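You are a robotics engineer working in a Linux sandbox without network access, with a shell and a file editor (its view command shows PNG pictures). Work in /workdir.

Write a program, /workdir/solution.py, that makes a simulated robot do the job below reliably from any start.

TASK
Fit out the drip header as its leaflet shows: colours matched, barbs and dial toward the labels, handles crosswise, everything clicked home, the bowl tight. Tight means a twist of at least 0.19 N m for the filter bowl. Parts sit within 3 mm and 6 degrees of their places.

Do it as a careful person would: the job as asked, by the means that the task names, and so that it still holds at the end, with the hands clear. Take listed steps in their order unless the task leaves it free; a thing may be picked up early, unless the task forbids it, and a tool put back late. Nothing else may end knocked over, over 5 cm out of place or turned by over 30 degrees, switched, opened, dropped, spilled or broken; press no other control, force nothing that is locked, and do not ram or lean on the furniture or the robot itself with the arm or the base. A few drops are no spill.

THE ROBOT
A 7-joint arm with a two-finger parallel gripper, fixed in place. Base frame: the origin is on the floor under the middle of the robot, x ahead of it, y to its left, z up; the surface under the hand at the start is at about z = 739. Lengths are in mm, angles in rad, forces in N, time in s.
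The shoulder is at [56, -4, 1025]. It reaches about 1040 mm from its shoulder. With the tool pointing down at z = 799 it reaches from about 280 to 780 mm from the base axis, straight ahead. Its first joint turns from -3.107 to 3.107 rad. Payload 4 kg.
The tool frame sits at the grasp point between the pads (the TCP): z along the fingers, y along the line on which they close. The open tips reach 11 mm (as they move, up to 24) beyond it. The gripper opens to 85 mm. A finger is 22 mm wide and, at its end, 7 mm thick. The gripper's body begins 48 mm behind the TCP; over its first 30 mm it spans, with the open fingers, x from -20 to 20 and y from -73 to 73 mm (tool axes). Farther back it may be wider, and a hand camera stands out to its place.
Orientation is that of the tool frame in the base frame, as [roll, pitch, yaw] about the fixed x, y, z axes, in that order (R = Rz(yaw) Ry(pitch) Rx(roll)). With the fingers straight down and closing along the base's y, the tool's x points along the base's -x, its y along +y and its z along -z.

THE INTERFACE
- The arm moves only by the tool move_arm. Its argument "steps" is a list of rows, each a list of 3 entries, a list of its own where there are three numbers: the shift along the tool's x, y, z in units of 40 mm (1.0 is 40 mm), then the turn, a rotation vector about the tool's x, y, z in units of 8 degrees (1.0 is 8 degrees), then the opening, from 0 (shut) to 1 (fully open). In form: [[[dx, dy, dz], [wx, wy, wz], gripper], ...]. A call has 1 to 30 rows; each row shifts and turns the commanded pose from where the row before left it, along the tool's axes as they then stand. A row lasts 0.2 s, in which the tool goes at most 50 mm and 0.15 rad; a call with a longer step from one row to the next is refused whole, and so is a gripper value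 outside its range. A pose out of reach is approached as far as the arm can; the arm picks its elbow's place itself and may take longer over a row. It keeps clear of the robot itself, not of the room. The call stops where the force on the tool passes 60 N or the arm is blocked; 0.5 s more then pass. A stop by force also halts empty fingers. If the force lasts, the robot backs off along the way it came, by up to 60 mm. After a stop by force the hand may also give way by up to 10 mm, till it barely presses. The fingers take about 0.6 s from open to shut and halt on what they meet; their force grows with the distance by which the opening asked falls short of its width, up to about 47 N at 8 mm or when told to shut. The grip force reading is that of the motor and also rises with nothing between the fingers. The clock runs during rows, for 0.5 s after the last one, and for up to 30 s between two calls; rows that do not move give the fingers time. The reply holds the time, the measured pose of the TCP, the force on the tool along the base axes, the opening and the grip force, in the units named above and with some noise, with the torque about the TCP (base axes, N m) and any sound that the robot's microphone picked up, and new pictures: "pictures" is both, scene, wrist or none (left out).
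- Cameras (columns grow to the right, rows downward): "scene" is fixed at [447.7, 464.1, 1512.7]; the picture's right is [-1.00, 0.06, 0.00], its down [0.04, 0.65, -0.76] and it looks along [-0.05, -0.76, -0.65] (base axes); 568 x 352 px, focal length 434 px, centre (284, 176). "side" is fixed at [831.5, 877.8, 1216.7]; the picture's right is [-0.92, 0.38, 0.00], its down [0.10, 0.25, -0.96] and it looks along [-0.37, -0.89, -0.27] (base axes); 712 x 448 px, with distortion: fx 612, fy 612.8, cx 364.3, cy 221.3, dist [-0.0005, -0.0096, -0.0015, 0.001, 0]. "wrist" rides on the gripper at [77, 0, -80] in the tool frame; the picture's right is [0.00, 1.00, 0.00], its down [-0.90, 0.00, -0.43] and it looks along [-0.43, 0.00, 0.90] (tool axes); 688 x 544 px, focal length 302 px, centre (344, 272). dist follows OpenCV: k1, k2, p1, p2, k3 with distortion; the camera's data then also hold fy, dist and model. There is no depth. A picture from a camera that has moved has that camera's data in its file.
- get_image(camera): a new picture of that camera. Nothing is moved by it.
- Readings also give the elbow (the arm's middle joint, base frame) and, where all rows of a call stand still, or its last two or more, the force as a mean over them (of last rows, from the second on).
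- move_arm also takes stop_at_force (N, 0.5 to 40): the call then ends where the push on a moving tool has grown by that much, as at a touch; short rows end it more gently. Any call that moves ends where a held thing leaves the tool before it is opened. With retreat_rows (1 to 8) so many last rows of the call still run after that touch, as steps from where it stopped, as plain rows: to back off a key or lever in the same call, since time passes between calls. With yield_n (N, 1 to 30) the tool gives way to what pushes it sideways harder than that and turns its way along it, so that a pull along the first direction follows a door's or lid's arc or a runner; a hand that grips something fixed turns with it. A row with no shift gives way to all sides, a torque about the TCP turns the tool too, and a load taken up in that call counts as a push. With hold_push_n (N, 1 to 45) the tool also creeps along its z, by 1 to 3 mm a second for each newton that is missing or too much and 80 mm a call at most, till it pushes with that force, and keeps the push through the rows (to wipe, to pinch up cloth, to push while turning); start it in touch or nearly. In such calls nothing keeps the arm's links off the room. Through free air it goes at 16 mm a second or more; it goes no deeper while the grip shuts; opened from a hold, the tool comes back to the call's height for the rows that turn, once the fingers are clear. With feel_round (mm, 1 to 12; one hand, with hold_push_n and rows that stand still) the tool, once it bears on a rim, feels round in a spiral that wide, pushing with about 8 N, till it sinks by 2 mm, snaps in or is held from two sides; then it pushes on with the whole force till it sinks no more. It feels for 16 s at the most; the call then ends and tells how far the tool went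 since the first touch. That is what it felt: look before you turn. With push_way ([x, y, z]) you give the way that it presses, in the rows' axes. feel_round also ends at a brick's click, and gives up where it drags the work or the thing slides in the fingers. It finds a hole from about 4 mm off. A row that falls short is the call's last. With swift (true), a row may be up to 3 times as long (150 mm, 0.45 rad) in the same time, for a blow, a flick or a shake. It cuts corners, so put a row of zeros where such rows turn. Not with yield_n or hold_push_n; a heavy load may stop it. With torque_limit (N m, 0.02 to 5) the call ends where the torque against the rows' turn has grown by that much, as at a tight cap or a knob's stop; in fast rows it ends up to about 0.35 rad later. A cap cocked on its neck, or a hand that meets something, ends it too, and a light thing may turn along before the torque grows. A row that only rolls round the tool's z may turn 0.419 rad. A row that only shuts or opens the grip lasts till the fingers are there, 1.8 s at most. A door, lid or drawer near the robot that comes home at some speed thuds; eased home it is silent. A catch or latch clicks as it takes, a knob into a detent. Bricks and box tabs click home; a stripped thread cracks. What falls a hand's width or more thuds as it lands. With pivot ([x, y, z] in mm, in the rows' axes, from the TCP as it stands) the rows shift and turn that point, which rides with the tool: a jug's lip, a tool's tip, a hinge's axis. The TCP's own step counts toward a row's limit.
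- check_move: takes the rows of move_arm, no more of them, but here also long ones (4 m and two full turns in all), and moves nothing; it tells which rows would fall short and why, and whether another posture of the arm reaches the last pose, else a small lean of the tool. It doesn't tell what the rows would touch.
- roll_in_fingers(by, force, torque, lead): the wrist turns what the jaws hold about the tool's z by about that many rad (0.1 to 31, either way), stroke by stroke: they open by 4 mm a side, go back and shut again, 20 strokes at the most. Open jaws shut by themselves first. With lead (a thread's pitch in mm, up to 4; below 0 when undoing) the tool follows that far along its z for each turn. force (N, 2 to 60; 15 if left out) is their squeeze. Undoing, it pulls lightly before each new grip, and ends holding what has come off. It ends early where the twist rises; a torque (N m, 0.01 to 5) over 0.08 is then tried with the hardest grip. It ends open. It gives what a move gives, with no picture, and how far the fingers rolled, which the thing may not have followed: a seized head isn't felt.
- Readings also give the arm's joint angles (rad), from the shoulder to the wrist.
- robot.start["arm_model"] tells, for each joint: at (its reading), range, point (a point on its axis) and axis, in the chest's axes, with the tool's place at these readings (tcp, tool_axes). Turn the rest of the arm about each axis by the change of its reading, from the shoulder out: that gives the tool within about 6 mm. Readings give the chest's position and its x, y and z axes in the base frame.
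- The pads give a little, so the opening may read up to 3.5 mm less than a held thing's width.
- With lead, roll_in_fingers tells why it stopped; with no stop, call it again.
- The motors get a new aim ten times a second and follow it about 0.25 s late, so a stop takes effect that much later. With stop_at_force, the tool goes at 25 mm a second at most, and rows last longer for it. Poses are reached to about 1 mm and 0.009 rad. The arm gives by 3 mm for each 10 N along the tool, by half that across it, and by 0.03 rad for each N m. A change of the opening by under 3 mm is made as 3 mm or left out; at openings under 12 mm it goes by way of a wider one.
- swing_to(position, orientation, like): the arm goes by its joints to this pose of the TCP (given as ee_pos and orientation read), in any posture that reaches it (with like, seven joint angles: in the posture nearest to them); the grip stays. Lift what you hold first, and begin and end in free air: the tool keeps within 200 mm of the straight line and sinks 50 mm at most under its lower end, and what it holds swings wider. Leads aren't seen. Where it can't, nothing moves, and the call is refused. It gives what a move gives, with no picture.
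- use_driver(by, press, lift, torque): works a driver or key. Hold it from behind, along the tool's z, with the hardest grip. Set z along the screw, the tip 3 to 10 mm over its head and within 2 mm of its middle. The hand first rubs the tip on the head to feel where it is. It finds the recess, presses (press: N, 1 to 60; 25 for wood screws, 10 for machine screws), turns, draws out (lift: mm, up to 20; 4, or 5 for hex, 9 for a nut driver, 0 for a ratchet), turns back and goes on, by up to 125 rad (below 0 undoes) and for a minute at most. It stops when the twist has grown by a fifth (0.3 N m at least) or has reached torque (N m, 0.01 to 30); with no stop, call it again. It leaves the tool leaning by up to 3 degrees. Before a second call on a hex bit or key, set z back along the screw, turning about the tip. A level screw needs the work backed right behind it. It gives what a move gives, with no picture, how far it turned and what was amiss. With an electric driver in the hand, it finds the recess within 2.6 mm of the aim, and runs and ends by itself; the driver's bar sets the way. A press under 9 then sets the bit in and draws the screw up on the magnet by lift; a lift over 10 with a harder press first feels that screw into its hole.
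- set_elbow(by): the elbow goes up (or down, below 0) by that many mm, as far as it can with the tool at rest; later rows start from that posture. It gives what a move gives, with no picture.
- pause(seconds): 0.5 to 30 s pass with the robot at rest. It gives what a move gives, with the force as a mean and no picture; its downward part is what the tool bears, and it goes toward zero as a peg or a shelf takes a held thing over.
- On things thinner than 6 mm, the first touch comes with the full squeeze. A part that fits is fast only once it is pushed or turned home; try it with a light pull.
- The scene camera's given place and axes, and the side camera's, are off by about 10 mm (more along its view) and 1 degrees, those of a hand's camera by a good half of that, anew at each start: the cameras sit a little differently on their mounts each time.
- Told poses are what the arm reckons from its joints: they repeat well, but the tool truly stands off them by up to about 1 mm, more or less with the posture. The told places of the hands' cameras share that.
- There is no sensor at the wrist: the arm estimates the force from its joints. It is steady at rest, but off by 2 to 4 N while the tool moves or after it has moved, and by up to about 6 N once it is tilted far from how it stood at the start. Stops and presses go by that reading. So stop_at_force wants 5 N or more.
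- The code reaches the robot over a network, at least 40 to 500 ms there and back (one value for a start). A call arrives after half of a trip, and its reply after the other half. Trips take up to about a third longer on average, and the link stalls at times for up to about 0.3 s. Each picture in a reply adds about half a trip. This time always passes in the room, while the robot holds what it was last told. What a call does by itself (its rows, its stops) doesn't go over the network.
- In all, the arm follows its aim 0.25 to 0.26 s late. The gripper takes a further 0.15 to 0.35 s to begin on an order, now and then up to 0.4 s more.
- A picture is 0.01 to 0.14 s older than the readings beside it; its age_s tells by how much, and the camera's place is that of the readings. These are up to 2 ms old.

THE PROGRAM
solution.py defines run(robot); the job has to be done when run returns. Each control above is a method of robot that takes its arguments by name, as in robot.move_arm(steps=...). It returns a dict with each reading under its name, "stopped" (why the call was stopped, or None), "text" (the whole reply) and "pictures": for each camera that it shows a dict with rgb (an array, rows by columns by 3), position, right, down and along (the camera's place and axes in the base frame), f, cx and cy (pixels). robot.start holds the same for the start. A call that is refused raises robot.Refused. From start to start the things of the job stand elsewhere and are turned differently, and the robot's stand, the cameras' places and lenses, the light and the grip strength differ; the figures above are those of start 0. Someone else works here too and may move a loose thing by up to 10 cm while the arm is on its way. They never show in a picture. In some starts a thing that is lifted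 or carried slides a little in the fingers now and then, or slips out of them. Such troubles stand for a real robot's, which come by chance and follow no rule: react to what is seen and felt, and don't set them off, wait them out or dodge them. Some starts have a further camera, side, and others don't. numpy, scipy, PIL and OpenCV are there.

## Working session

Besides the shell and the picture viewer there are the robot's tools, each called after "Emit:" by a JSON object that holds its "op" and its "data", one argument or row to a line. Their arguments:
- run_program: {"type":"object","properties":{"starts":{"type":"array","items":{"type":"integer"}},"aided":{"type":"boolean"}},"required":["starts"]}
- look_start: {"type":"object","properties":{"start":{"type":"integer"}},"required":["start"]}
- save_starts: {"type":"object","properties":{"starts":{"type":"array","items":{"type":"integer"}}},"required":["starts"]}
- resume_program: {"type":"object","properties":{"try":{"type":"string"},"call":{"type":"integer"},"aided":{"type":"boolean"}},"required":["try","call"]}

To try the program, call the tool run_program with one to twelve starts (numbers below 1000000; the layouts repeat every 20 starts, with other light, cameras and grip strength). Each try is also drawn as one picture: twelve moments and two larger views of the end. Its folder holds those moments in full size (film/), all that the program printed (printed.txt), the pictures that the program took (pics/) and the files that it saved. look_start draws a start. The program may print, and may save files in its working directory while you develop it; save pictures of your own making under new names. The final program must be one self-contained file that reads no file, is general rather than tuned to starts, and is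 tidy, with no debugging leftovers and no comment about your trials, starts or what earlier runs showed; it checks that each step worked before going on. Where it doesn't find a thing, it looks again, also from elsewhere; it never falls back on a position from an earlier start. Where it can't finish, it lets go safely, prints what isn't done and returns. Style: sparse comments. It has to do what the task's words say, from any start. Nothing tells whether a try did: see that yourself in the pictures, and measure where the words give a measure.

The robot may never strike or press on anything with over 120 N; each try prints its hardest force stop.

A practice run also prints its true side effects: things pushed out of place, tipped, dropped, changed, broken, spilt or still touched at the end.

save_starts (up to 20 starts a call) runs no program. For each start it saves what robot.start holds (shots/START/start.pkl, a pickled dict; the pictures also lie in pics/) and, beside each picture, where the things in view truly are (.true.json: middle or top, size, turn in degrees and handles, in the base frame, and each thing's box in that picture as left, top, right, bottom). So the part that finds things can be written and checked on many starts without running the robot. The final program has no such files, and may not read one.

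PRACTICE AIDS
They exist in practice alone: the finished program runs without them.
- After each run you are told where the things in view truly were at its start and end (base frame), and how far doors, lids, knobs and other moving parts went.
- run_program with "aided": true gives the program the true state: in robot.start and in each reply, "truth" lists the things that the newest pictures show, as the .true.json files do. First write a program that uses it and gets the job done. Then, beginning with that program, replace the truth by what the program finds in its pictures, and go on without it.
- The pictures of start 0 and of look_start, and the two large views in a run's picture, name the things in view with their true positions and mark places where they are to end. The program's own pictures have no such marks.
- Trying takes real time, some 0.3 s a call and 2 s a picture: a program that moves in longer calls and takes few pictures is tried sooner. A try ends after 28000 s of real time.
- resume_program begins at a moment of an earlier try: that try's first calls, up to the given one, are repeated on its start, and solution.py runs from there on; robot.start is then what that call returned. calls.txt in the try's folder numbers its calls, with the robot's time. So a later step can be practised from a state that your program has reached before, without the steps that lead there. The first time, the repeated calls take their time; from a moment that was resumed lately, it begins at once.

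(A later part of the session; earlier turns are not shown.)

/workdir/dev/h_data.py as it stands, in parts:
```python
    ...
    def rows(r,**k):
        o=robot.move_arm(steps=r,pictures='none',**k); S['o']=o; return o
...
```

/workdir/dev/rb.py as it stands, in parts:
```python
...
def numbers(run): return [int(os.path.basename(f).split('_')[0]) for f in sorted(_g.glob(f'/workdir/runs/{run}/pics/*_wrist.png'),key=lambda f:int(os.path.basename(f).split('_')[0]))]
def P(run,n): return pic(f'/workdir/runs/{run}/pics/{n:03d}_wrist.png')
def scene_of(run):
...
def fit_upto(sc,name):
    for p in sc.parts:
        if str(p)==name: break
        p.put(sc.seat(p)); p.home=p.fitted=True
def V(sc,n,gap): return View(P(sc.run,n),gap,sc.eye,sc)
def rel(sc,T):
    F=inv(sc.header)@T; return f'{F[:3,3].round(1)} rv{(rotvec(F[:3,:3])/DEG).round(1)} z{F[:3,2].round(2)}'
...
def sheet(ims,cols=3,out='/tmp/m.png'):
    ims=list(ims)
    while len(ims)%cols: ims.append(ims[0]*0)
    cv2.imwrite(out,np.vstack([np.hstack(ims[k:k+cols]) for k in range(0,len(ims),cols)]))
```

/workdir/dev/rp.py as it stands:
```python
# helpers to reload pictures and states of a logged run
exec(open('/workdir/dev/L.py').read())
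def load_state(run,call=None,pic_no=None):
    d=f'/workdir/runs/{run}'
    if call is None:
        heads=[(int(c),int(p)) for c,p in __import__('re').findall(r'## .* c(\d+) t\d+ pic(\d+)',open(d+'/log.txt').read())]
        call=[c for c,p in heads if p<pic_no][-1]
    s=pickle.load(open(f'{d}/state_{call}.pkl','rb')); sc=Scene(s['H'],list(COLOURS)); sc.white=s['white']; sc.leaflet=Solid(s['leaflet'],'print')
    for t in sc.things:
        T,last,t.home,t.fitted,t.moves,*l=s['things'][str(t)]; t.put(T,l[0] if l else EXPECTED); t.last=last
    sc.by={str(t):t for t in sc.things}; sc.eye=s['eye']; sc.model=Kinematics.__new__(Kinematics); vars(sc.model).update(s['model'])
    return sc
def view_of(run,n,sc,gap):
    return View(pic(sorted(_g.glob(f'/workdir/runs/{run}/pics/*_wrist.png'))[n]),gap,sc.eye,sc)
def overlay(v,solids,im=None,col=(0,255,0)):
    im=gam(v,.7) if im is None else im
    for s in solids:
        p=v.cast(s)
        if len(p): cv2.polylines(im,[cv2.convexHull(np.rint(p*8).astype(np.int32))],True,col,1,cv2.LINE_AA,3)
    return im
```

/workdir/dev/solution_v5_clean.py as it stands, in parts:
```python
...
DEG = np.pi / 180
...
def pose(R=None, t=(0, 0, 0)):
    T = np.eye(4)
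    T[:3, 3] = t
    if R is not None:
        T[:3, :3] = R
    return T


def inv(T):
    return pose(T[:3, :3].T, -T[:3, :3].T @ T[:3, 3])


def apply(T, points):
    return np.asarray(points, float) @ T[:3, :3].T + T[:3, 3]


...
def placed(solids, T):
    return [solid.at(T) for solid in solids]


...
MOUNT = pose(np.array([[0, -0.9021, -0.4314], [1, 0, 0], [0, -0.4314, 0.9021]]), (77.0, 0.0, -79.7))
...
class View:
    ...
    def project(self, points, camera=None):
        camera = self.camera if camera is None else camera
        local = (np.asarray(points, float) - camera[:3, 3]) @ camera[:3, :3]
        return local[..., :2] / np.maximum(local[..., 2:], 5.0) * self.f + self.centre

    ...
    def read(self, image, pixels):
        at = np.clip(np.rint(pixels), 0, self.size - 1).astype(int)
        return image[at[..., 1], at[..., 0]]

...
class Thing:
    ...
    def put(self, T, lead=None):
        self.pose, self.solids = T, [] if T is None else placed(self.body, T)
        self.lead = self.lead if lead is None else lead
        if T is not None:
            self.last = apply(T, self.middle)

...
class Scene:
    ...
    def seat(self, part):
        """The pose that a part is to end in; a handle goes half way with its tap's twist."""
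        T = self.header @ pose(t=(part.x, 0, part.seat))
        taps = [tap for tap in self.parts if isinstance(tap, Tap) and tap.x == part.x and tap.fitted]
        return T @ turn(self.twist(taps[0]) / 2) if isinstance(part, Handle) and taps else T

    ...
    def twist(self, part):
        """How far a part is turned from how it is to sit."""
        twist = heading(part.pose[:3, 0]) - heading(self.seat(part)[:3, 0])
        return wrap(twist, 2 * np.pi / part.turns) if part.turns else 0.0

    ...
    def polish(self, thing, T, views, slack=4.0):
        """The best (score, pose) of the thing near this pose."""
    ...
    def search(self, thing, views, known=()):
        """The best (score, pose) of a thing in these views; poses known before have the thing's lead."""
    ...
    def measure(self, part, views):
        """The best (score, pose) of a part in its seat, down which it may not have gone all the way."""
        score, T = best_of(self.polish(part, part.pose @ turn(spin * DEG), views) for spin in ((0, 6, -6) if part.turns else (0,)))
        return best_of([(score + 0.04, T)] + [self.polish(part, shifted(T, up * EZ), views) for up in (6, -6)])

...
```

View /tmp/m.png

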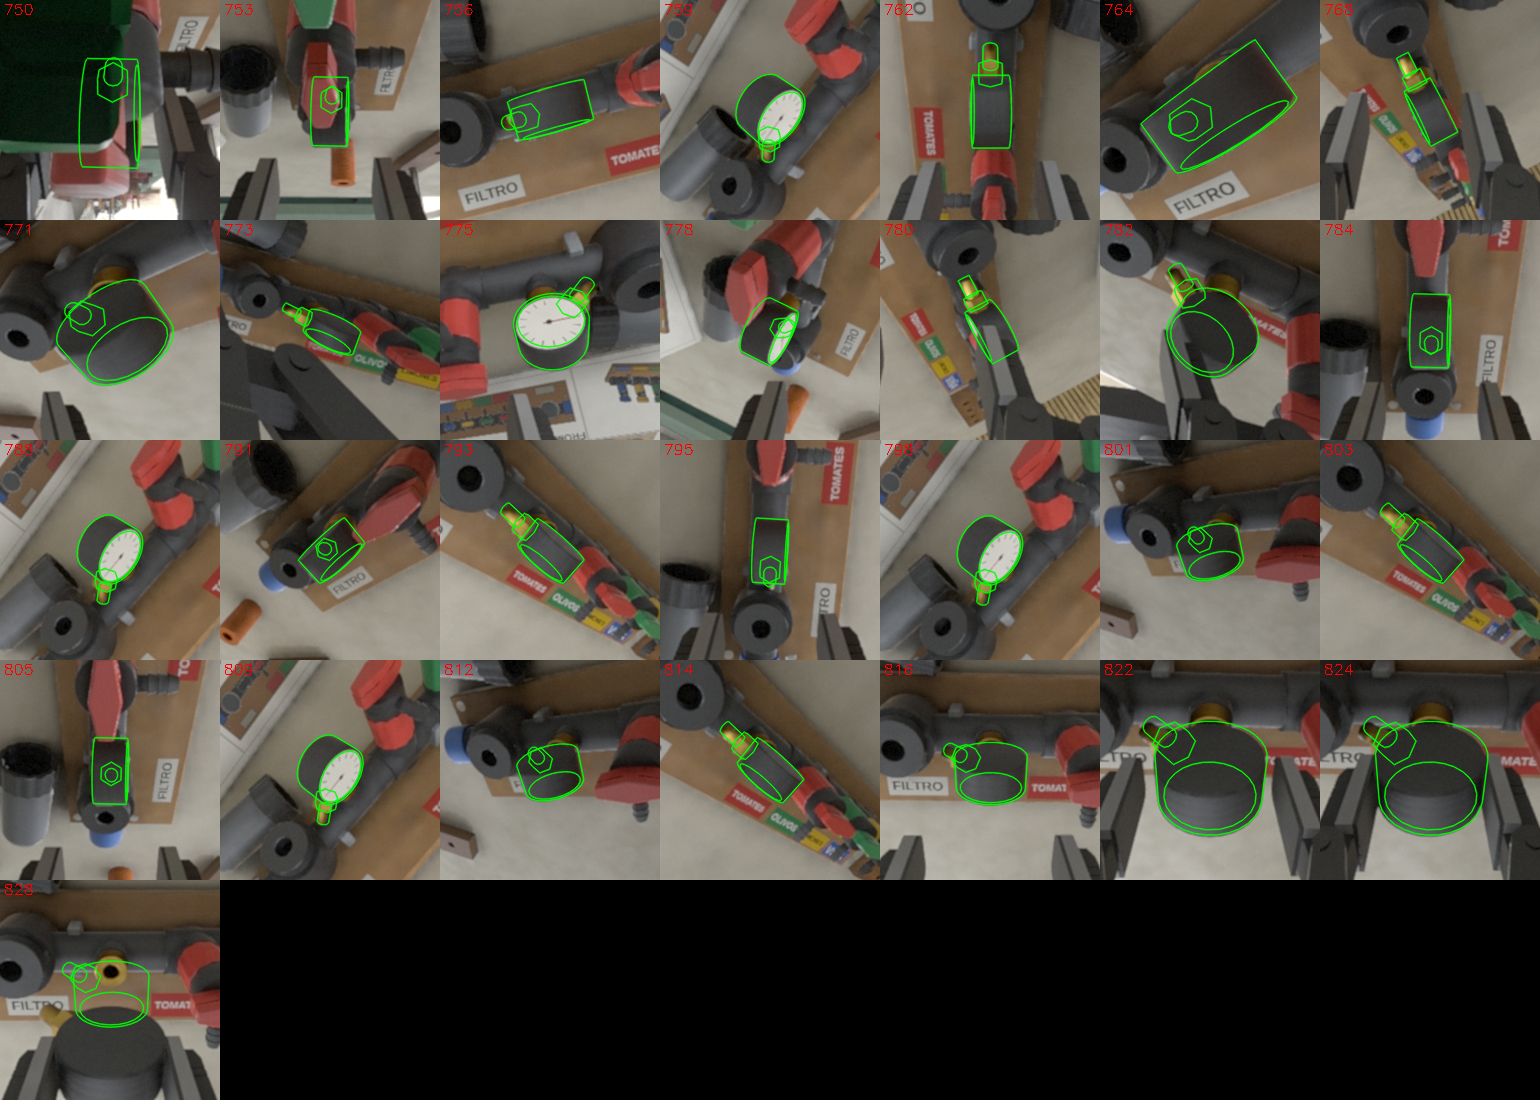

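View /workdir/runs/023_start79/film.png

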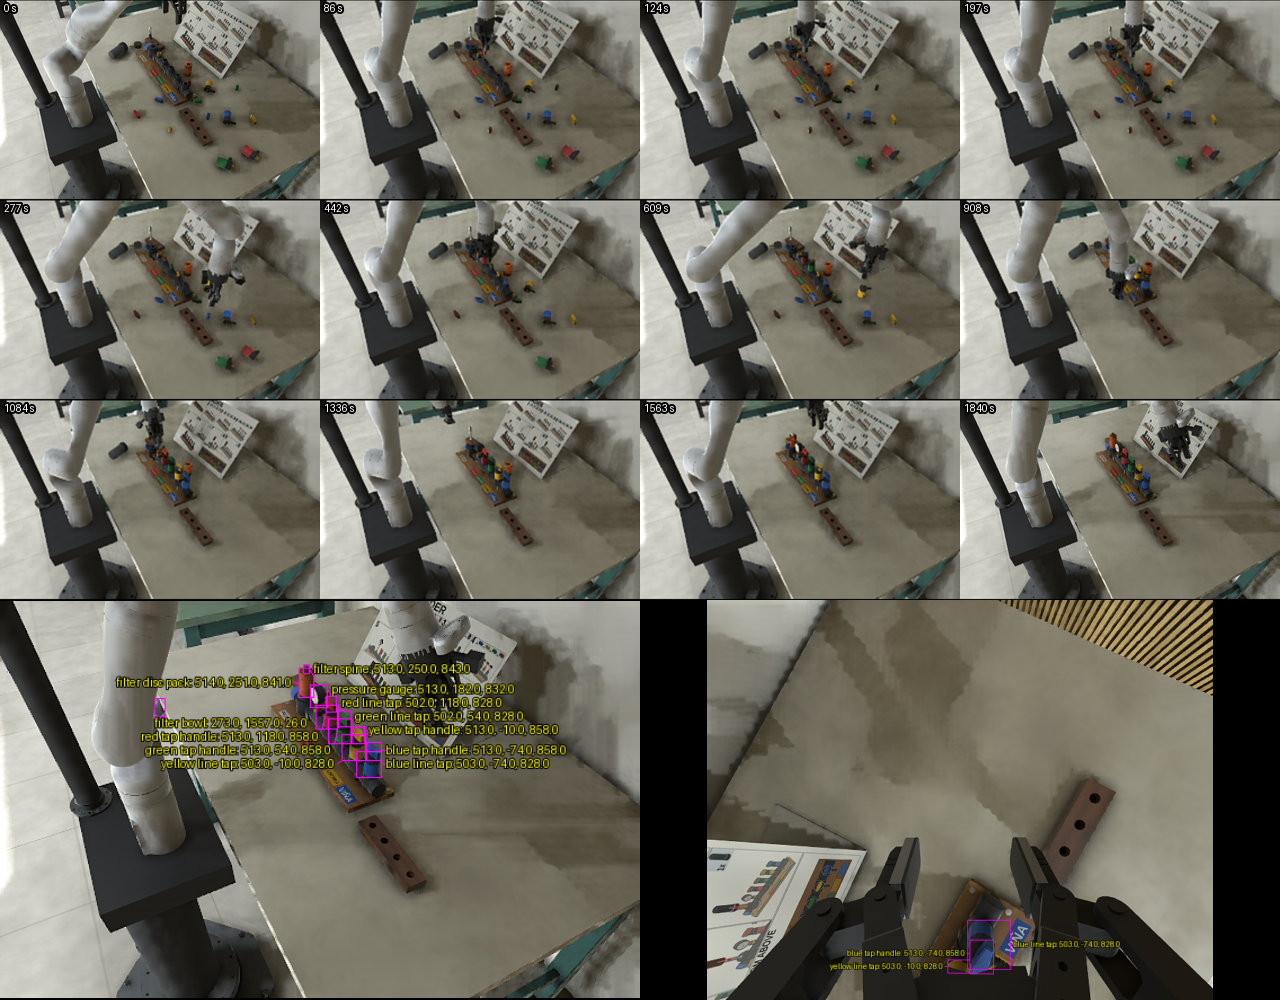

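```bash
cd /workdir && cat > /tmp/a.py <<'E'
exec(open('/workdir/dev/rb.py').read())
sc=scene_of('023_start79'); print(rel(sc,sc.by['bowl'].pose), rel(sc,sc.by['disc pack'].pose))
for n in [n for n in numbers(sc.run) if 770<n<935]:
    print(n,rel(sc,V(sc,n,30).tool).split('rv')[0],end='; ')
E
OMP_NUM_THREADS=1 python3 /tmp/a.py
```

```text
[-128.  -112.7   29. ] rv[89.3 25.4 16.4] z[ 0.45 -0.89 -0.04] [202.8  90.6   0.1] rv[ 0.   0.  86.3] z[0. 0. 1.]
775 [  42.1 -174.    81.5] ; 782 [-42.8 -73.4 107.8] ; 784 [-100.7 -200.2  164.5] ; 786 [-126.2 -169.6  164.2] ; 788 [-133.7 -189.2  287.7] ; 791 [ 202.3 -243.2  287.6] ; 793 [-157.3   95.8  285.9] ; 795 [172.4  67.3 287.9] ; 797 [ 499.8 -215.1  287.2] ; 799 [502.5  94.3 286.3] ; 801 [-87.5 -98.8 201.9] ; 803 [ 246.7 -178.8  221.5] ; 805 [-82.1 156.6 203.7] ; 807 [247.3 142.8 221. ] ; 809 [ 576.4 -159.   231. ] ; 811 [561.6 125.  219.6] ; 814 [-196.1 -261.1  206.1] ; 831 [  76.2 -268.6  194.9] ; 833 [-226.5   40.9  198.1] ; 836 [101.6  28.7 194.3] ; 838 [ 433.2 -177.5  208.1] ; 840 [436.6  71.4 194.9] ; 844 [ 110.9 -145.5   61.2] ; 848 [ 117.4 -170.    58.8] ; 852 [  52.7 -175.9   21.9] ; 855 [  53.5 -176.2   21.8] ; 863 [ 57.4  -8.9 168.5] ; 871 [ 57.2 -10.6 119.7] ; 874 [ 26.3 -48.4 176.3] ; 876 [ 70.4 -61.9 166.9] ; 880 [ 12.3 -86.7 173.2] ; 883 [ 67.    0.6 191.5] ; 887 [ 67.9   0.9 115.1] ; 890 [ 67.9   1.7 115.3] ; 894 [ 66.3   0.2 164.1] ; 905 [ 66.6   0.1 113.8] ; 908 [ 67.2   0.7 187.4] ; 910 [101.6 -52.6 166.5] ; 912 [102.9 -24.5 223.7] ; 914 [-142.2   50.6  133.3] ; 919 [-143.3   52.2   59.5] ; 922 [-143.9   51.5   59.9] ; 927 [  0.2   1.2 161.3] ; 
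```

```bash
cd /workdir && cat > /tmp/a.py <<'E'
exec(open('/workdir/dev/rb.py').read())
sc=scene_of('023_start79'); print(rel(sc,sc.by['gauge'].pose))
ns=[n for n in numbers(sc.run) if 715<n<790]; ims=[]
for n in ns:
    v=V(sc,n,30); print(n,rel(sc,v.tool).split('rv')[0],v.tool[:3,2]@sc.header[:3,:3])
    o=cv2.resize(gam(v,.7),None,fx=.45,fy=.45,interpolation=cv2.INTER_AREA); cv2.putText(o,str(n),(3,14),0,.5,(0,0,255)); ims.append(o)
sheet(ims,5)
E
OMP_NUM_THREADS=1 python3 /tmp/a.py
```

```text
[-144.5  -77.9   11.3] rv[ 13.3 119.9 120.3] z[0.23 0.97 0.  ]
718 [ 53.5  -0.8 167.6]  [ 0.61 -0.06 -0.79]
729 [ 55.2  -0.8 146.3]  [ 0.61 -0.06 -0.79]
738 [ 51.   -5.7 120. ]  [ 0.61 -0.08 -0.79]
741 [  5.6  -0.8 176.1]  [ 0.61 -0.08 -0.79]
744 [130.8   3.  166.9]  [-0.21 -0.01 -0.98]
746 [102.5 -25.3 223.2]  [-0.12  0.49 -0.87]
748 [ 40.    3.  244.3]  [ 0.43 -0.01 -0.9 ]
750 [ 81.1 -53.4 235.5]  [-0.34  0.35 -0.87]
752 [ -53.7 -209.4  148.5]  [ 0.    0.44 -0.9 ]
754 [ -79.3 -178.9  147.8]  [ 0.44 -0.01 -0.9 ]
758 [  -2.2 -169.8  142.5]  [-0.46  0.14 -0.88]
762 [ -27.9 -188.1  104.8]  [-0.24  0.06 -0.97]
766 [ -45.4 -183.2   31.8]  [-0.25  0.07 -0.97]
768 [ -45.3 -183.3   31.9]  [-0.25  0.07 -0.97]
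775 [  42.1 -174.    81.5]  [-0.11 -0.25 -0.96]
782 [-42.8 -73.4 107.8]  [-0.19 -0.67 -0.72]
784 [-100.7 -200.2  164.5]  [ 0.01  0.43 -0.9 ]
786 [-126.2 -169.6  164.2]  [ 0.44 -0.01 -0.9 ]
788 [-133.7 -189.2  287.7]  [-0.19  0.1  -0.98]
```

View /tmp/m.png

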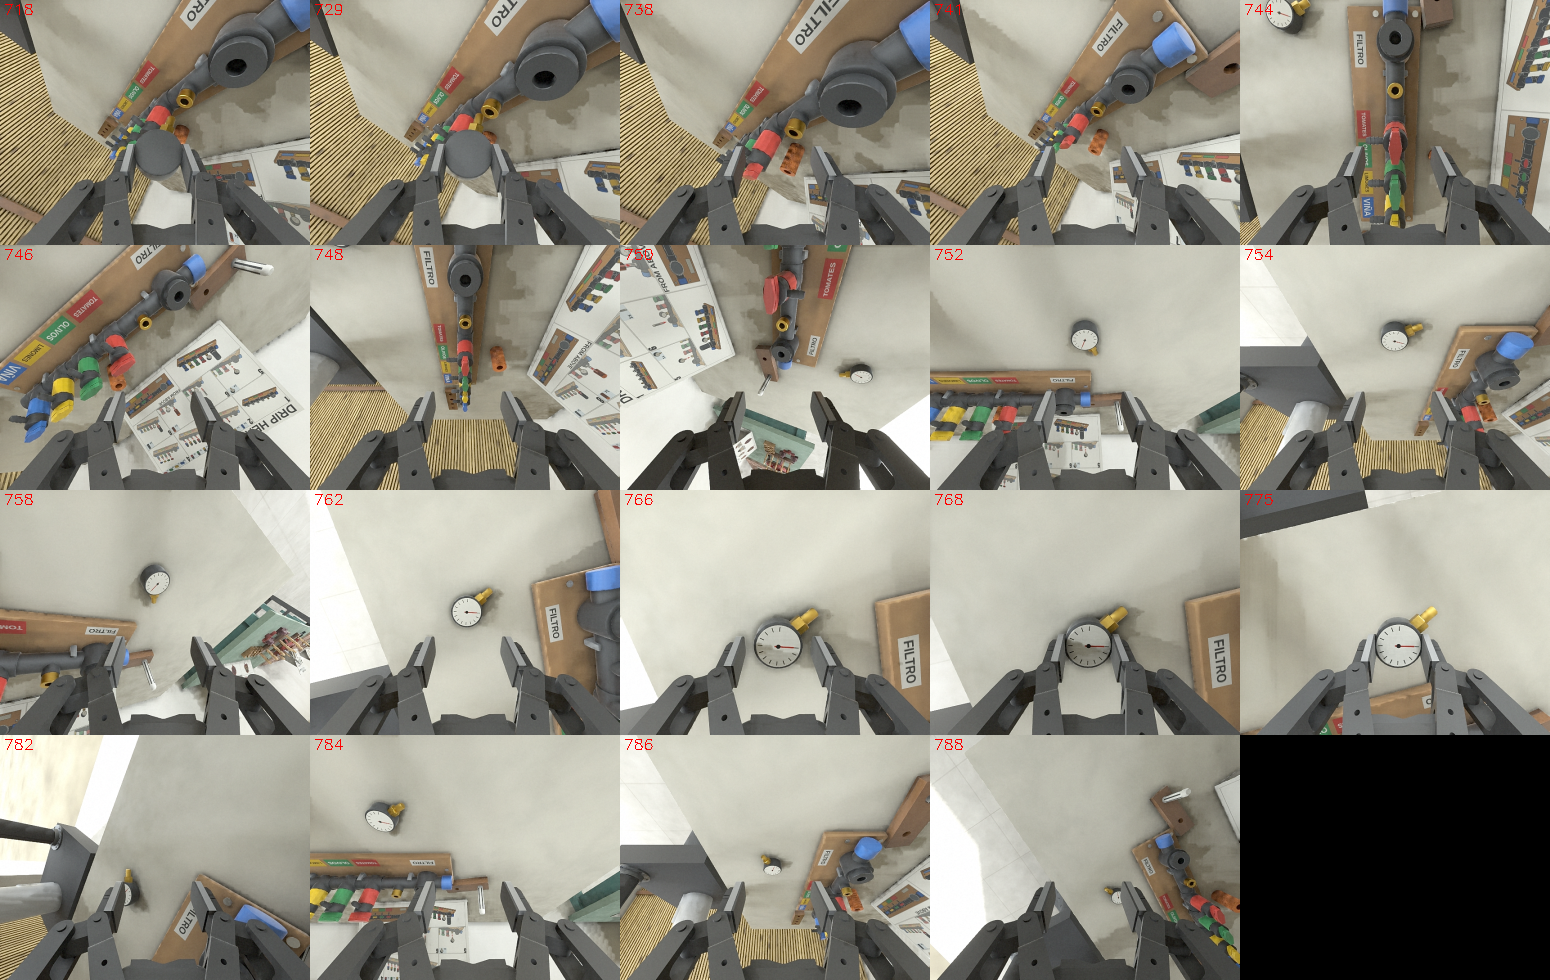

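```bash
cd /workdir && cat > /tmp/a.py <<'E'
exec(open('/workdir/dev/rb.py').read())
sc=scene_of('023_start79'); print(rel(sc,sc.by['gauge'].pose))
ns=[n for n in numbers(sc.run) if 660<n<740]; ims=[]
for n in ns:
    v=V(sc,n,30); print(n,rel(sc,v.tool).split('rv')[0],v.tool[:3,2]@sc.header[:3,:3])
    o=cv2.resize(gam(v,.7),None,fx=.55,fy=.55,interpolation=cv2.INTER_AREA); cv2.putText(o,str(n),(3,14),0,.5,(0,0,255)); ims.append(o)
sheet(ims,4)
E
OMP_NUM_THREADS=1 python3 /tmp/a.py;  sed -n 640,720p runs/023_start79/calls.txt | awk '{printf "%s:%s:%s  ", $1,$2,substr($4,1,1)}'
```

```text
[-144.5  -77.9   11.3] rv[ 13.3 119.9 120.3] z[0.23 0.97 0.  ]
664 [-230.1  -60.6   76.8]  [ 0.02  0.01 -1.  ]
673 [-270.4 -128.1   61.1]  [ 0.44  0.75 -0.49]
679 [-236.7  -70.7   22.6]  [ 0.43  0.75 -0.5 ]
682 [-236.3  -72.1   22.6]  [ 0.44  0.75 -0.5 ]
688 [-264.4 -179.    78.4]  [ 0.12  0.74 -0.66]
692 [-199.5  -46.9  148.8]  [-0.38 -0.21 -0.9 ]
695 [-251.  -120.2  111.3]  [ 0.4   0.29 -0.87]
701 [-231.7 -131.8   61.6]  [ 0.09  0.85 -0.52]
707 [-225.3  -68.3   22. ]  [ 0.08  0.86 -0.5 ]
709 [-225.3  -68.3   22.3]  [ 0.08  0.86 -0.5 ]
718 [ 53.5  -0.8 167.6]  [ 0.61 -0.06 -0.79]
729 [ 55.2  -0.8 146.3]  [ 0.61 -0.06 -0.79]
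738 [ 51.   -5.7 120. ]  [ 0.61 -0.08 -0.79]
640:1014.0:m  641:1014.1:g  642:1022.1:m  643:1024.9:s  644:1027.8:s  645:1032.7:s  646:1033.7:m  647:1033.7:g  648:1035.4:m  649:1037.5:m  650:1038.3:m  651:1039.1:m  652:1039.8:m  653:1039.9:g  654:1041.8:m  655:1041.9:g  656:1043.1:m  657:1044.3:m  658:1045.1:m  659:1048.2:m  660:1052.4:s  661:1058.2:s  662:1059.2:m  663:1059.2:g  664:1060.9:m  665:1062.7:m  666:1063.4:m  667:1064.2:m  668:1064.9:m  669:1067.0:m  670:1084.2:m  671:1085.9:m  672:1086.9:m  673:1087.0:g  674:1088.5:m  675:1089.3:m  676:1090.1:m  677:1090.8:m  678:1092.7:m  679:1099.7:m  680:1101.5:m  681:1103.2:m  682:1103.3:g  683:1104.7:m  684:1105.9:m  685:1105.9:g  686:1109.0:m  687:1110.0:m  688:1110.0:g  689:1112.8:s  690:1112.8:g  691:1118.5:s  692:1118.6:g  693:1125.7:s  694:1125.7:g  695:1134.4:s  696:1134.5:g  697:1138.4:m  698:1138.5:g  699:1142.5:m  700:1146.1:s  701:1146.2:g  702:1154.3:s  703:1159.1:s  704:1160.6:m  705:1160.6:g  706:1161.8:m  707:1163.9:m  708:1164.6:m  709:1164.7:g  710:1166.7:m  711:1166.7:g  712:1168.2:m  713:1169.3:m  714:1170.3:m  715:1173.2:s  716:1176.1:s  717:1177.3:m  718:1177.3:g  719:1178.2:m  720:1181.7:m  
```

View /tmp/m.png

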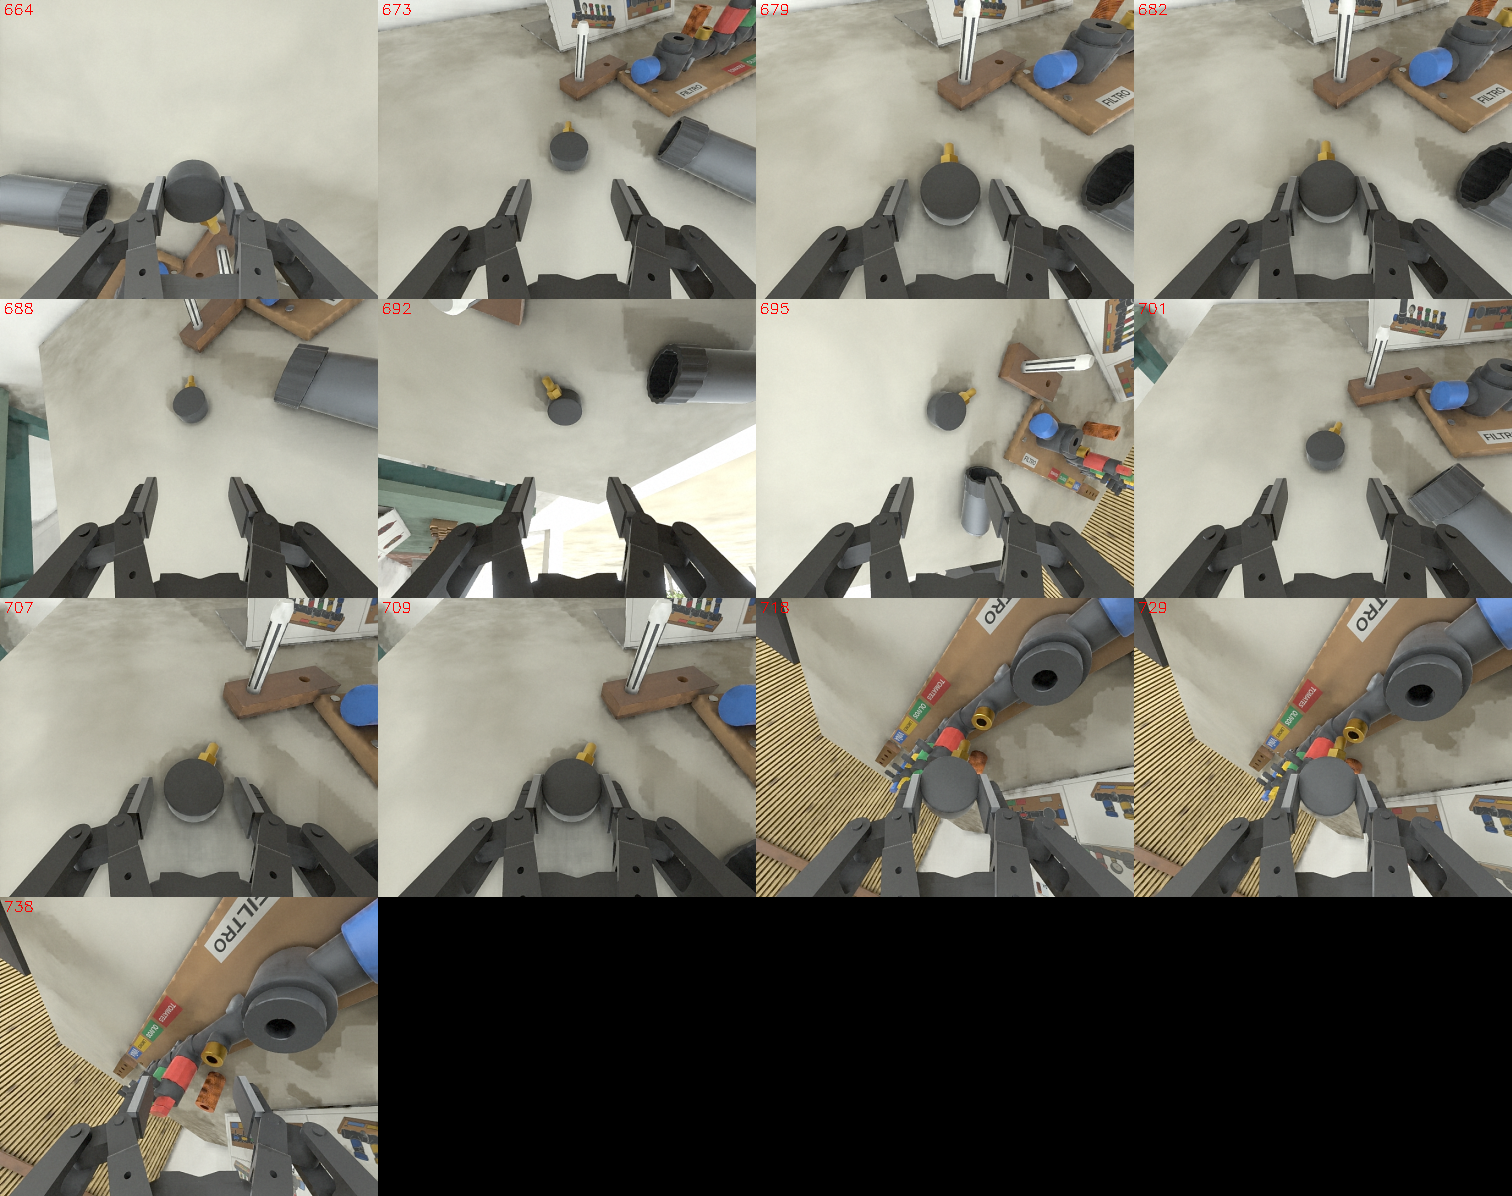

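```bash
cd /workdir && cat > /tmp/a.py <<'E'
exec(open('/workdir/dev/rb.py').read())
for run in ('023_start81','023_start82','023_start77','023_start78'):
    sc=scene_of(run); print(run,rel(sc,sc.by['gauge'].pose))
    ns=numbers(run); rows=[]
    for n in ns:
        d=P(run,n); T=pose(np.column_stack([d['right'],d['down'],d['along']]),d['position'])@inv(MOUNT); F=inv(sc.header)@T
        rows.append((n,F))
    k=[i for i,(n,F) in enumerate(rows) if i>60 and abs(F[0,3]-68)<22 and abs(F[1,3])<22 and F[2,3]<185]
    for n,F in rows[k[0]-4:k[-1]+1]: print(n,F[:3,3].round().astype(int),int(np.arccos(-F[2,2])/DEG),end='; ')
    print()
E
OMP_NUM_THREADS=1 python3 /tmp/a.py; for r in 013 021 022; do for d in runs/${r}_start*; do awk -v d=${d#runs/} '/^## /{p=$2} p=="gauge" && /plan|feel_round|NOT in|  in foot|TROUBLE/{s=$0; gsub(/  +/," ",s); if(s~/plan/){split(s,a," "); printf " [%s %s %s]", a[3],a[4],a[5]} else if(s~/feel/) printf " FEEL"; else if (s~/TROUBLE/) printf " TROUBLE"; else printf "%s",s} END{print " <"d}' $d/log.txt; done; done
```

```text
023_start81 [-277.8 -147.    11.9] rv[  7.6 124.2 124.1] z[ 0.11  0.99 -0.  ]
610 [285 -31 183] 12; 613 [-266  -48   86] 37; 617 [-272  -93   27] 37; 619 [-272  -93   27] 37; 626 [ 52   0 162] 50; 635 [ 48  -3 112] 51; 638 [-11  -6 158] 50; 641 [ 74 -49 183] 12; 643 [ 61 -38 233] 26; 646 [ 89 110 173] 25; 651 [245  61 127] 44; 655 [131  54 173] 25; 658 [118  44 217] 26; 660 [160  59 161] 28; 665 [ 67   0 149] 34; 669 [ 57  58 114] 29; 674 [93 68 49] 29; 676 [93 68 49] 29; 682 [-107 -138  101] 30; 691 [-127 -209   84] 45; 697 [-113 -159   31] 45; 699 [-114 -159   31] 45; 708 [ -86 -160   80] 53; 718 [-51 -98  83] 45; 723 [ -76 -143   30] 45; 725 [ -76 -143   30] 45; 730 [ 74   0 162] 28; 742 [ 76   0 114] 28; 
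023_start82 [-207.2  208.    10.8] rv[70.2 64.9 65.3] z[ 1.   -0.09  0.02]
868 [ -18 -145   80] 29; 877 [ -96 -170   61] 60; 883 [ -35 -157   22] 59; 885 [ -35 -157   22] 60; 889 [ 56   3 169] 28; 896 [ 55  -4 118] 28; 900 [ 21   5 183] 28; 902 [ 86 -56 170] 12; 904 [ 12 -78 184] 43; 907 [ 38 -42 235] 28; 909 [ 122 -207  151] 28; 911 [  47 -207  157] 25; 914 [  98 -139   88] 39; 917 [  74 -180   30] 39; 919 [  74 -180   30] 39; 924 [ 60   0 162] 33; 930 [ 60   0 119] 33; 
023_start77 [ 34.7 -81.8  11.3] rv[ -21.7 -113.9  113.1] z[-0.4  -0.92  0.  ]
625 [275 -30 177] 12; 631 [  -5 -173   86] 37; 637 [  13 -131   26] 37; 640 [  13 -132   26] 37; 651 [ 57 -10 162] 51; 657 [ 57 -11 112] 51; 660 [ 15 -52 159] 51; 663 [ 97 -48 176] 12; 666 [100 -34 227] 29; 668 [ 67   0 188] 0; 671 [ 67   0 112] 0;  [s6.8 50/38 w45] NOT in foot 71.4 FEEL in foot 59.6 [F0.6 0/0 w22] in foot 58.0 <013_start51
 [s8.1 2/0 w45] [s6.8 52/38 w45] NOT in foot 72.4 FEEL in foot 60.0 [F0.6 0/0 w22] in foot 58.3 <013_start55
 [s8.1 2/0 w45] [s6.9 60/30 w45] NOT in foot 73.5 FEEL in foot 61.2 [F0.6 0/0 w22] in foot 58.5 <013_start56
 [s7.9 38/52 w45] in foot 59.4 [F0.5 0/0 w22] in foot 58.9 <013_start57
 <013_start58
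 [s8.2 1/0 w45] [s6.7 60/30 w45] NOT in foot 72.0 FEEL in foot 59.3 [F0.6 0/0 w22] in foot 57.6 <013_start59
 [s6.9 59/30 w45] NOT in foot 71.2 FEEL in foot 58.7 [F0.6 0/0 w22] TROUBLE [F2.8 60/15 w22] NOT in foot 70.7 FEEL in foot 58.2 <021_start58
 [s6.3 46/52 w22] [F2.7 53/15 w22] [F3.9 50/23 w22] in foot 58.6 <021_start60
 [s7.7 36/52 w45] in foot 59.1 [F0.5 0/0 w22] in foot 58.0 <021_start61
 [s7.0 58/38 w45] in foot 59.2 [F0.6 0/0 w22] in foot 58.1 <021_start62
 [s8.2 6/8 w45] [s6.7 52/38 w45] in foot 58.6 [F0.6 0/0 w22] in foot 57.7 <021_start63
 [s8.5 1/0 w45] [s6.7 60/30 w45] NOT in foot 72.4 FEEL in foot 59.8 [F0.7 0/0 w22] in foot 58.0 <021_start64
 [s7.2 58/30 w45] NOT in foot 71.8 FEEL in foot 59.5 [F0.6 0/0 w22] in foot 57.8 <022_start65
 [s8.0 1/0 w45] [s6.5 60/30 w45] NOT in foot 72.6 FEEL in foot 60.3 [F0.6 0/0 w22] in foot 58.1 <022_start66
 [s6.9 51/38 w45] NOT in foot 72.2 FEEL in foot 59.8 [F0.6 0/0 w22] in foot 58.5 <022_start67
 [s8.1 0/0 w45] [s6.6 60/30 w45] in foot 60.6 [F0.6 0/0 w22] in foot 58.0 <022_start68
 [s7.4 58/38 w45] NOT in foot 71.8 FEEL in foot 59.8 [F0.6 0/0 w22] in foot 59.6 <022_start69
 [s8.3 0/0 w45] [s6.8 60/30 w45] in foot 60.5 [F0.7 0/0 w22] NOT in foot 71.1 FEEL in foot 58.4 <022_start70
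 [s7.0 54/38 w45] in foot 60.4 [F0.6 0/0 w22] in foot 58.1 <022_start71
 [s7.0 1/7 w22] [F2.3 60/8 w22] NOT in foot 72.1 FEEL in foot 59.9 <022_start72/tmp/a.py:9: RuntimeWarning: invalid value encountered in arccos
  for n,F in rows[k[0]-4:k[-1]+1]: print(n,F[:3,3].round().astype(int),int(np.arccos(-F[2,2])/DEG),end='; ')
Traceback (most recent call last):
  File "/tmp/a.py", line 9, in <module>
    for n,F in rows[k[0]-4:k[-1]+1]: print(n,F[:3,3].round().astype(int),int(np.arccos(-F[2,2])/DEG),end='; ')
                                                                         ~~~^^^^^^^^^^^^^^^^^^^^^^^^
ValueError: cannot convert float NaN to integer
```

```bash
cd /workdir && cat > /tmp/a.py <<'E'
exec(open('/workdir/dev/rb.py').read())
ims=[]
for run,ns in (('023_start81',(617,619,626,635)),('023_start82',(883,885,889,896)),('023_start79',(707,709,718,729))):
    sc=scene_of(run); fit_upto(sc,'gauge'); g=sc.by['gauge']
    v=V(sc,ns[0],60); g.put(None); s,T=sc.search(g,[v]); s,T=sc.polish(g,T,[v,V(sc,ns[1],44)],1.0); hold=inv(V(sc,ns[1],44).tool)@T; print(run,s,rel(sc,T),'hold',hold[:3,3],hold[:3,2],apply(hold,g.middle))
    for n in ns:
        v=V(sc,n,44); o=overlay(v,placed(g.body,v.tool@hold)); print('  ',n,rel(sc,v.tool@hold))
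        o=cv2.resize(o[170:410,240:450],None,fx=1.8,fy=1.8,interpolation=cv2.INTER_CUBIC); cv2.putText(o,str(n),(3,14),0,.5,(0,0,255)); ims.append(o)
sheet(ims,4)
E
OMP_NUM_THREADS=1 python3 /tmp/a.py
```

```text
023_start81 0.8682784067519995 [-277.6 -147.3    9.6] rv[  4.5 121.4 123.8] z[0.12 0.99 0.02] hold [32.62 -0.63 47.32] [-0.78  0.   -0.63] [-4.3  -0.59 17.44]
   617 [-277.5 -147.4    9.4] rv[  4.4 121.5 123.8] z[0.12 0.99 0.02]
   619 [-277.6 -147.3    9.7] rv[  4.5 121.4 123.8] z[0.12 0.99 0.02]
   626 [ 68.2  -0.  106.5] rv[ 0.1  0.3 89.8] z[0. 0. 1.]
   635 [64.1 -3.  57.2] rv[-0.5  0.4 90.1] z[-0.    0.01  1.  ]
023_start82 0.7897054475140944 [  23.7 -137.     8.4] rv[ 75.  -55.4 -55. ] z[-0.95 -0.32  0.03] hold [18.98 -0.93 60.5 ] [-0.48  0.01 -0.88] [-3.71 -0.61 18.77]
   883 [  23.7 -136.8    8.6] rv[ 75.  -55.4 -55.1] z[-0.95 -0.32  0.03]
   885 [  23.7 -137.     8.4] rv[ 75.  -55.4 -55. ] z[-0.95 -0.32  0.03]
   889 [ 67.4  -0.2 106.9] rv[ 0.5  0.2 76.7] z[ 0.01 -0.    1.  ]
   896 [67.1 -7.6 55.4] rv[-0.1  0.  76.6] z[-0.  0.  1.]
023_start79 0.6891276029254944 [-198.8  -13.9   10. ] rv[ 83.7 -26.9 -19.4] z[-0.5  -0.87  0.05] hold [18.19 21.01 55.16] [-0.42 -0.41 -0.81] [-1.86  1.53 16.75]
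   707 [-198.8  -13.8    9.8] rv[ 83.7 -26.9 -19.4] z[-0.5  -0.87  0.05]
   709 [-198.8  -13.9   10. ] rv[ 83.7 -26.9 -19.4] z[-0.5  -0.87  0.05]
   718 [ 65.3   0.4 107. ] rv[ -1.8  -0.6 127.9] z[-0.03  0.    1.  ]
   729 [67.1  0.2 85.7] rv[ -2.   -0.3 128. ] z[-0.03  0.01  1.  ]
```

View /tmp/m.png

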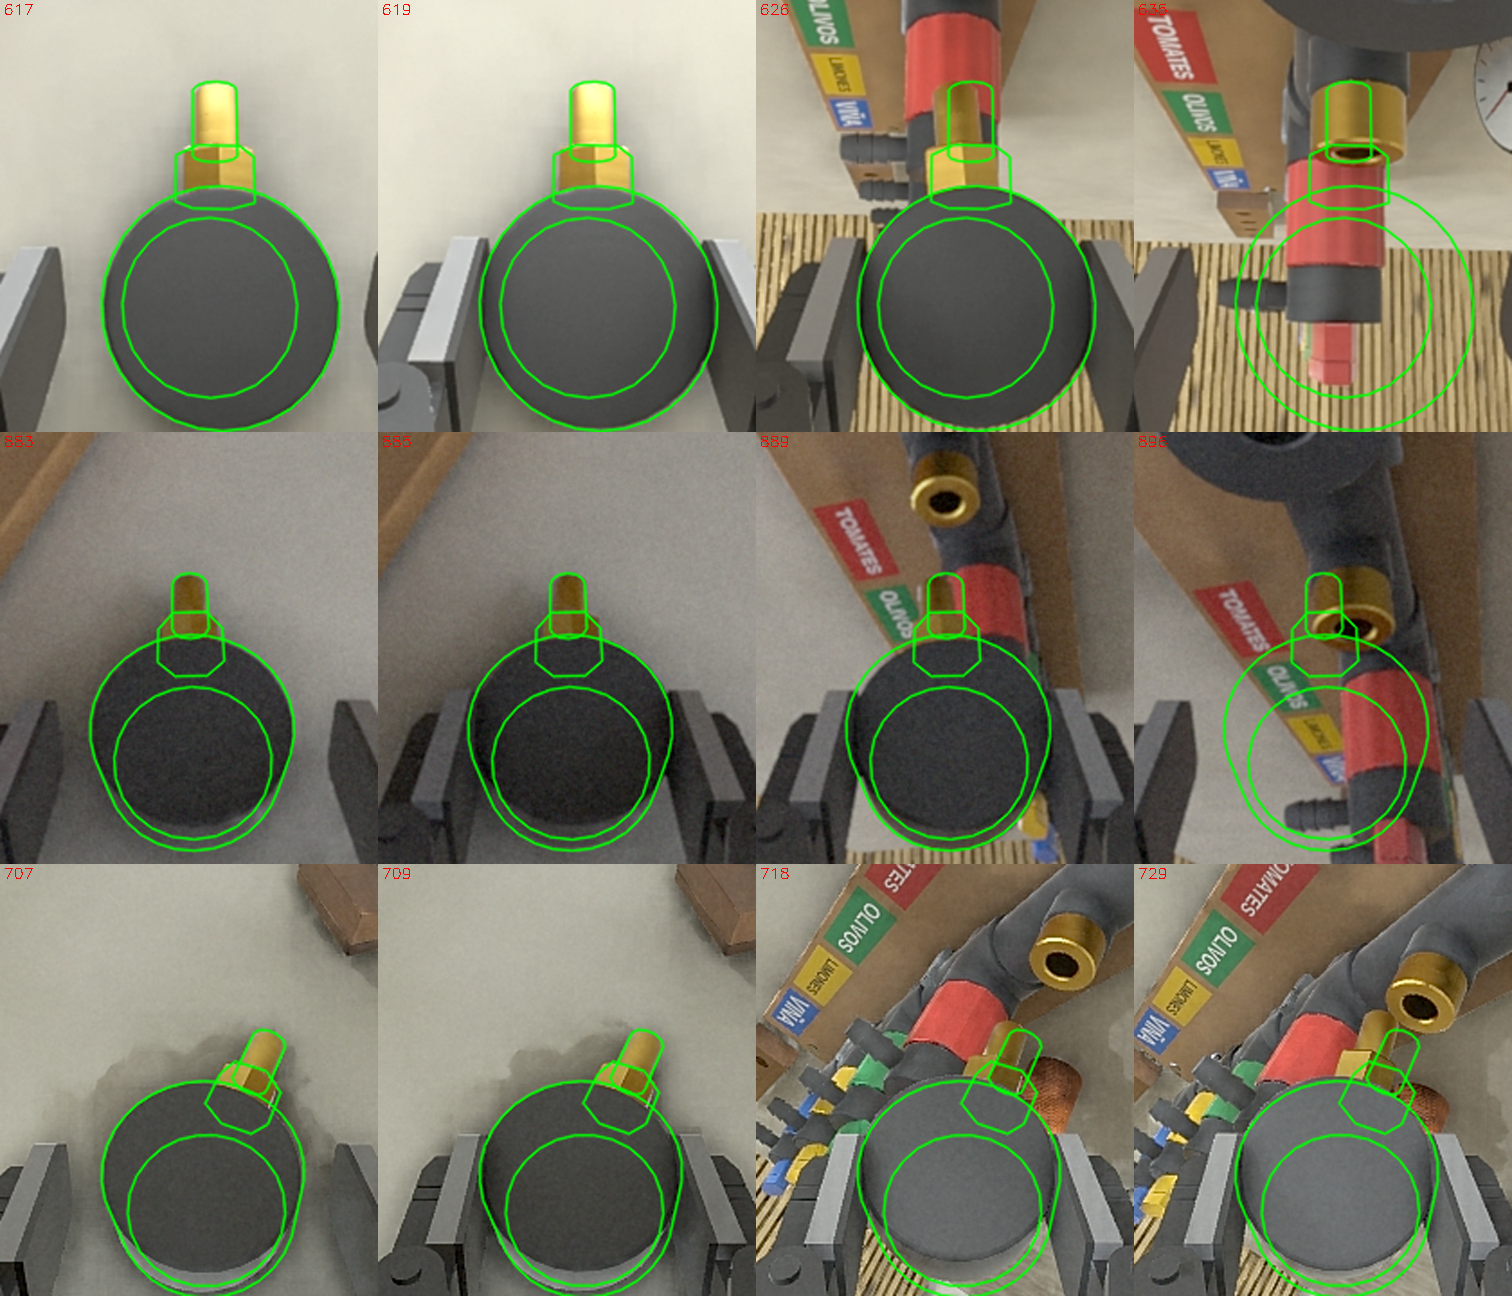

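```bash
cd /workdir && cat > /tmp/a.py <<'E'
exec(open('/workdir/dev/rb.py').read())
run='023_start82'; sc=scene_of(run); fit_upto(sc,'yellow tap'); t=sc.by['yellow tap']; ims=[]
for n in numbers(run):
    if n<480: continue
    d=P(run,n); T=pose(np.column_stack([d['right'],d['down'],d['along']]),d['position'])@inv(MOUNT); C=apply(inv(sc.header),d['position']); F=inv(sc.header)@T
    if np.hypot(C[0]-260,C[1])<100 and C[2]<330:
        v=V(sc,n,85); t.put(sc.seat(t)); s,T=sc.measure(t,[v]); t.put(T); print(n,'cam',C.round(),'tcp',F[:3,3].round(),'%.2f twist %.1f'%(s,sc.twist(t)/DEG))
        if np.hypot(C[0]-260,C[1])<30:
            c=np.clip(v.project(apply(T,(0,0,43))),80,[600,460]).astype(int); o=overlay(v,placed(t.body,sc.seat(t))[3:]); o=cv2.resize(o[c[1]-80:c[1]+80,c[0]-80:c[0]+80],None,fx=2.3,fy=2.3,interpolation=cv2.INTER_CUBIC); cv2.putText(o,str(n),(3,14),0,.5,(0,0,255)); ims.append(o)
sheet(ims,4)
E
OMP_NUM_THREADS=1 python3 /tmp/a.py
```

```text
489 cam [197.  77. 168.] tcp [196.  -0.  88.] 0.04 twist 0.0
492 cam [198.  77. 242.] tcp [197.   0. 162.] -0.49 twist -3.5
494 cam [199.  -2. 264.] tcp [183. -57. 170.] 0.00 twist 6.5
532 cam [299. -67. 233.] tcp [260.  -0. 153.] -0.57 twist -1.2
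545 cam [299. -64. 173.] tcp [260.   2.  93.] 0.83 twist 2.6
548 cam [298. -64. 248.] tcp [260.   2. 168.] 0.81 twist 4.4
550 cam [259.  -2. 263.] tcp [203.  13. 169.] 0.66 twist 4.7
560 cam [299.  67. 179.] tcp [260.   0.  99.] 0.87 twist 5.7
563 cam [300.  67. 253.] tcp [261.   0. 174.] 0.86 twist 5.0
565 cam [263.  -2. 264.] tcp [247. -58. 170.] 0.65 twist 5.2
576 cam [261.  76. 185.] tcp [261.  -0. 105.] 0.90 twist 5.3
579 cam [262.  76. 259.] tcp [261.  -1. 179.] 0.87 twist 4.8
581 cam [263.  -1. 266.] tcp [247. -57. 172.] 0.62 twist 5.7
615 cam [285.  67. 237.] tcp [323.   0. 157.] 0.86 twist 5.5
625 cam [286.  66. 178.] tcp [324.  -0.  98.] 0.87 twist 5.4
628 cam [286.  67. 252.] tcp [324.   0. 172.] 0.85 twist 5.5
630 cam [327.   0. 264.] tcp [341. -56. 169.] 0.81 twist 5.0
744 cam [274.   2. 270.] tcp [196.   0. 191.] 0.70 twist 4.4
755 cam [273.   0. 218.] tcp [196.  -0. 138.] 0.75 twist 3.9
758 cam [274.   1. 293.] tcp [196.   0. 214.] 0.61 twist 3.5
760 cam [198.  -1. 265.] tcp [182. -57. 170.] 0.79 twist 6.1
772 cam [338.   4. 270.] tcp [262.   0. 190.] 0.61 twist 2.8
783 cam [338.   3. 218.] tcp [261.  -0. 138.] 0.48 twist 2.8
786 cam [338.   2. 293.] tcp [261.  -1. 213.] 0.63 twist 3.0
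788 cam [263.  -1. 264.] tcp [247. -57. 170.] 0.09 twist 4.9
829 cam [327.  -1. 264.] tcp [311. -57. 170.] 0.61 twist 4.1
```

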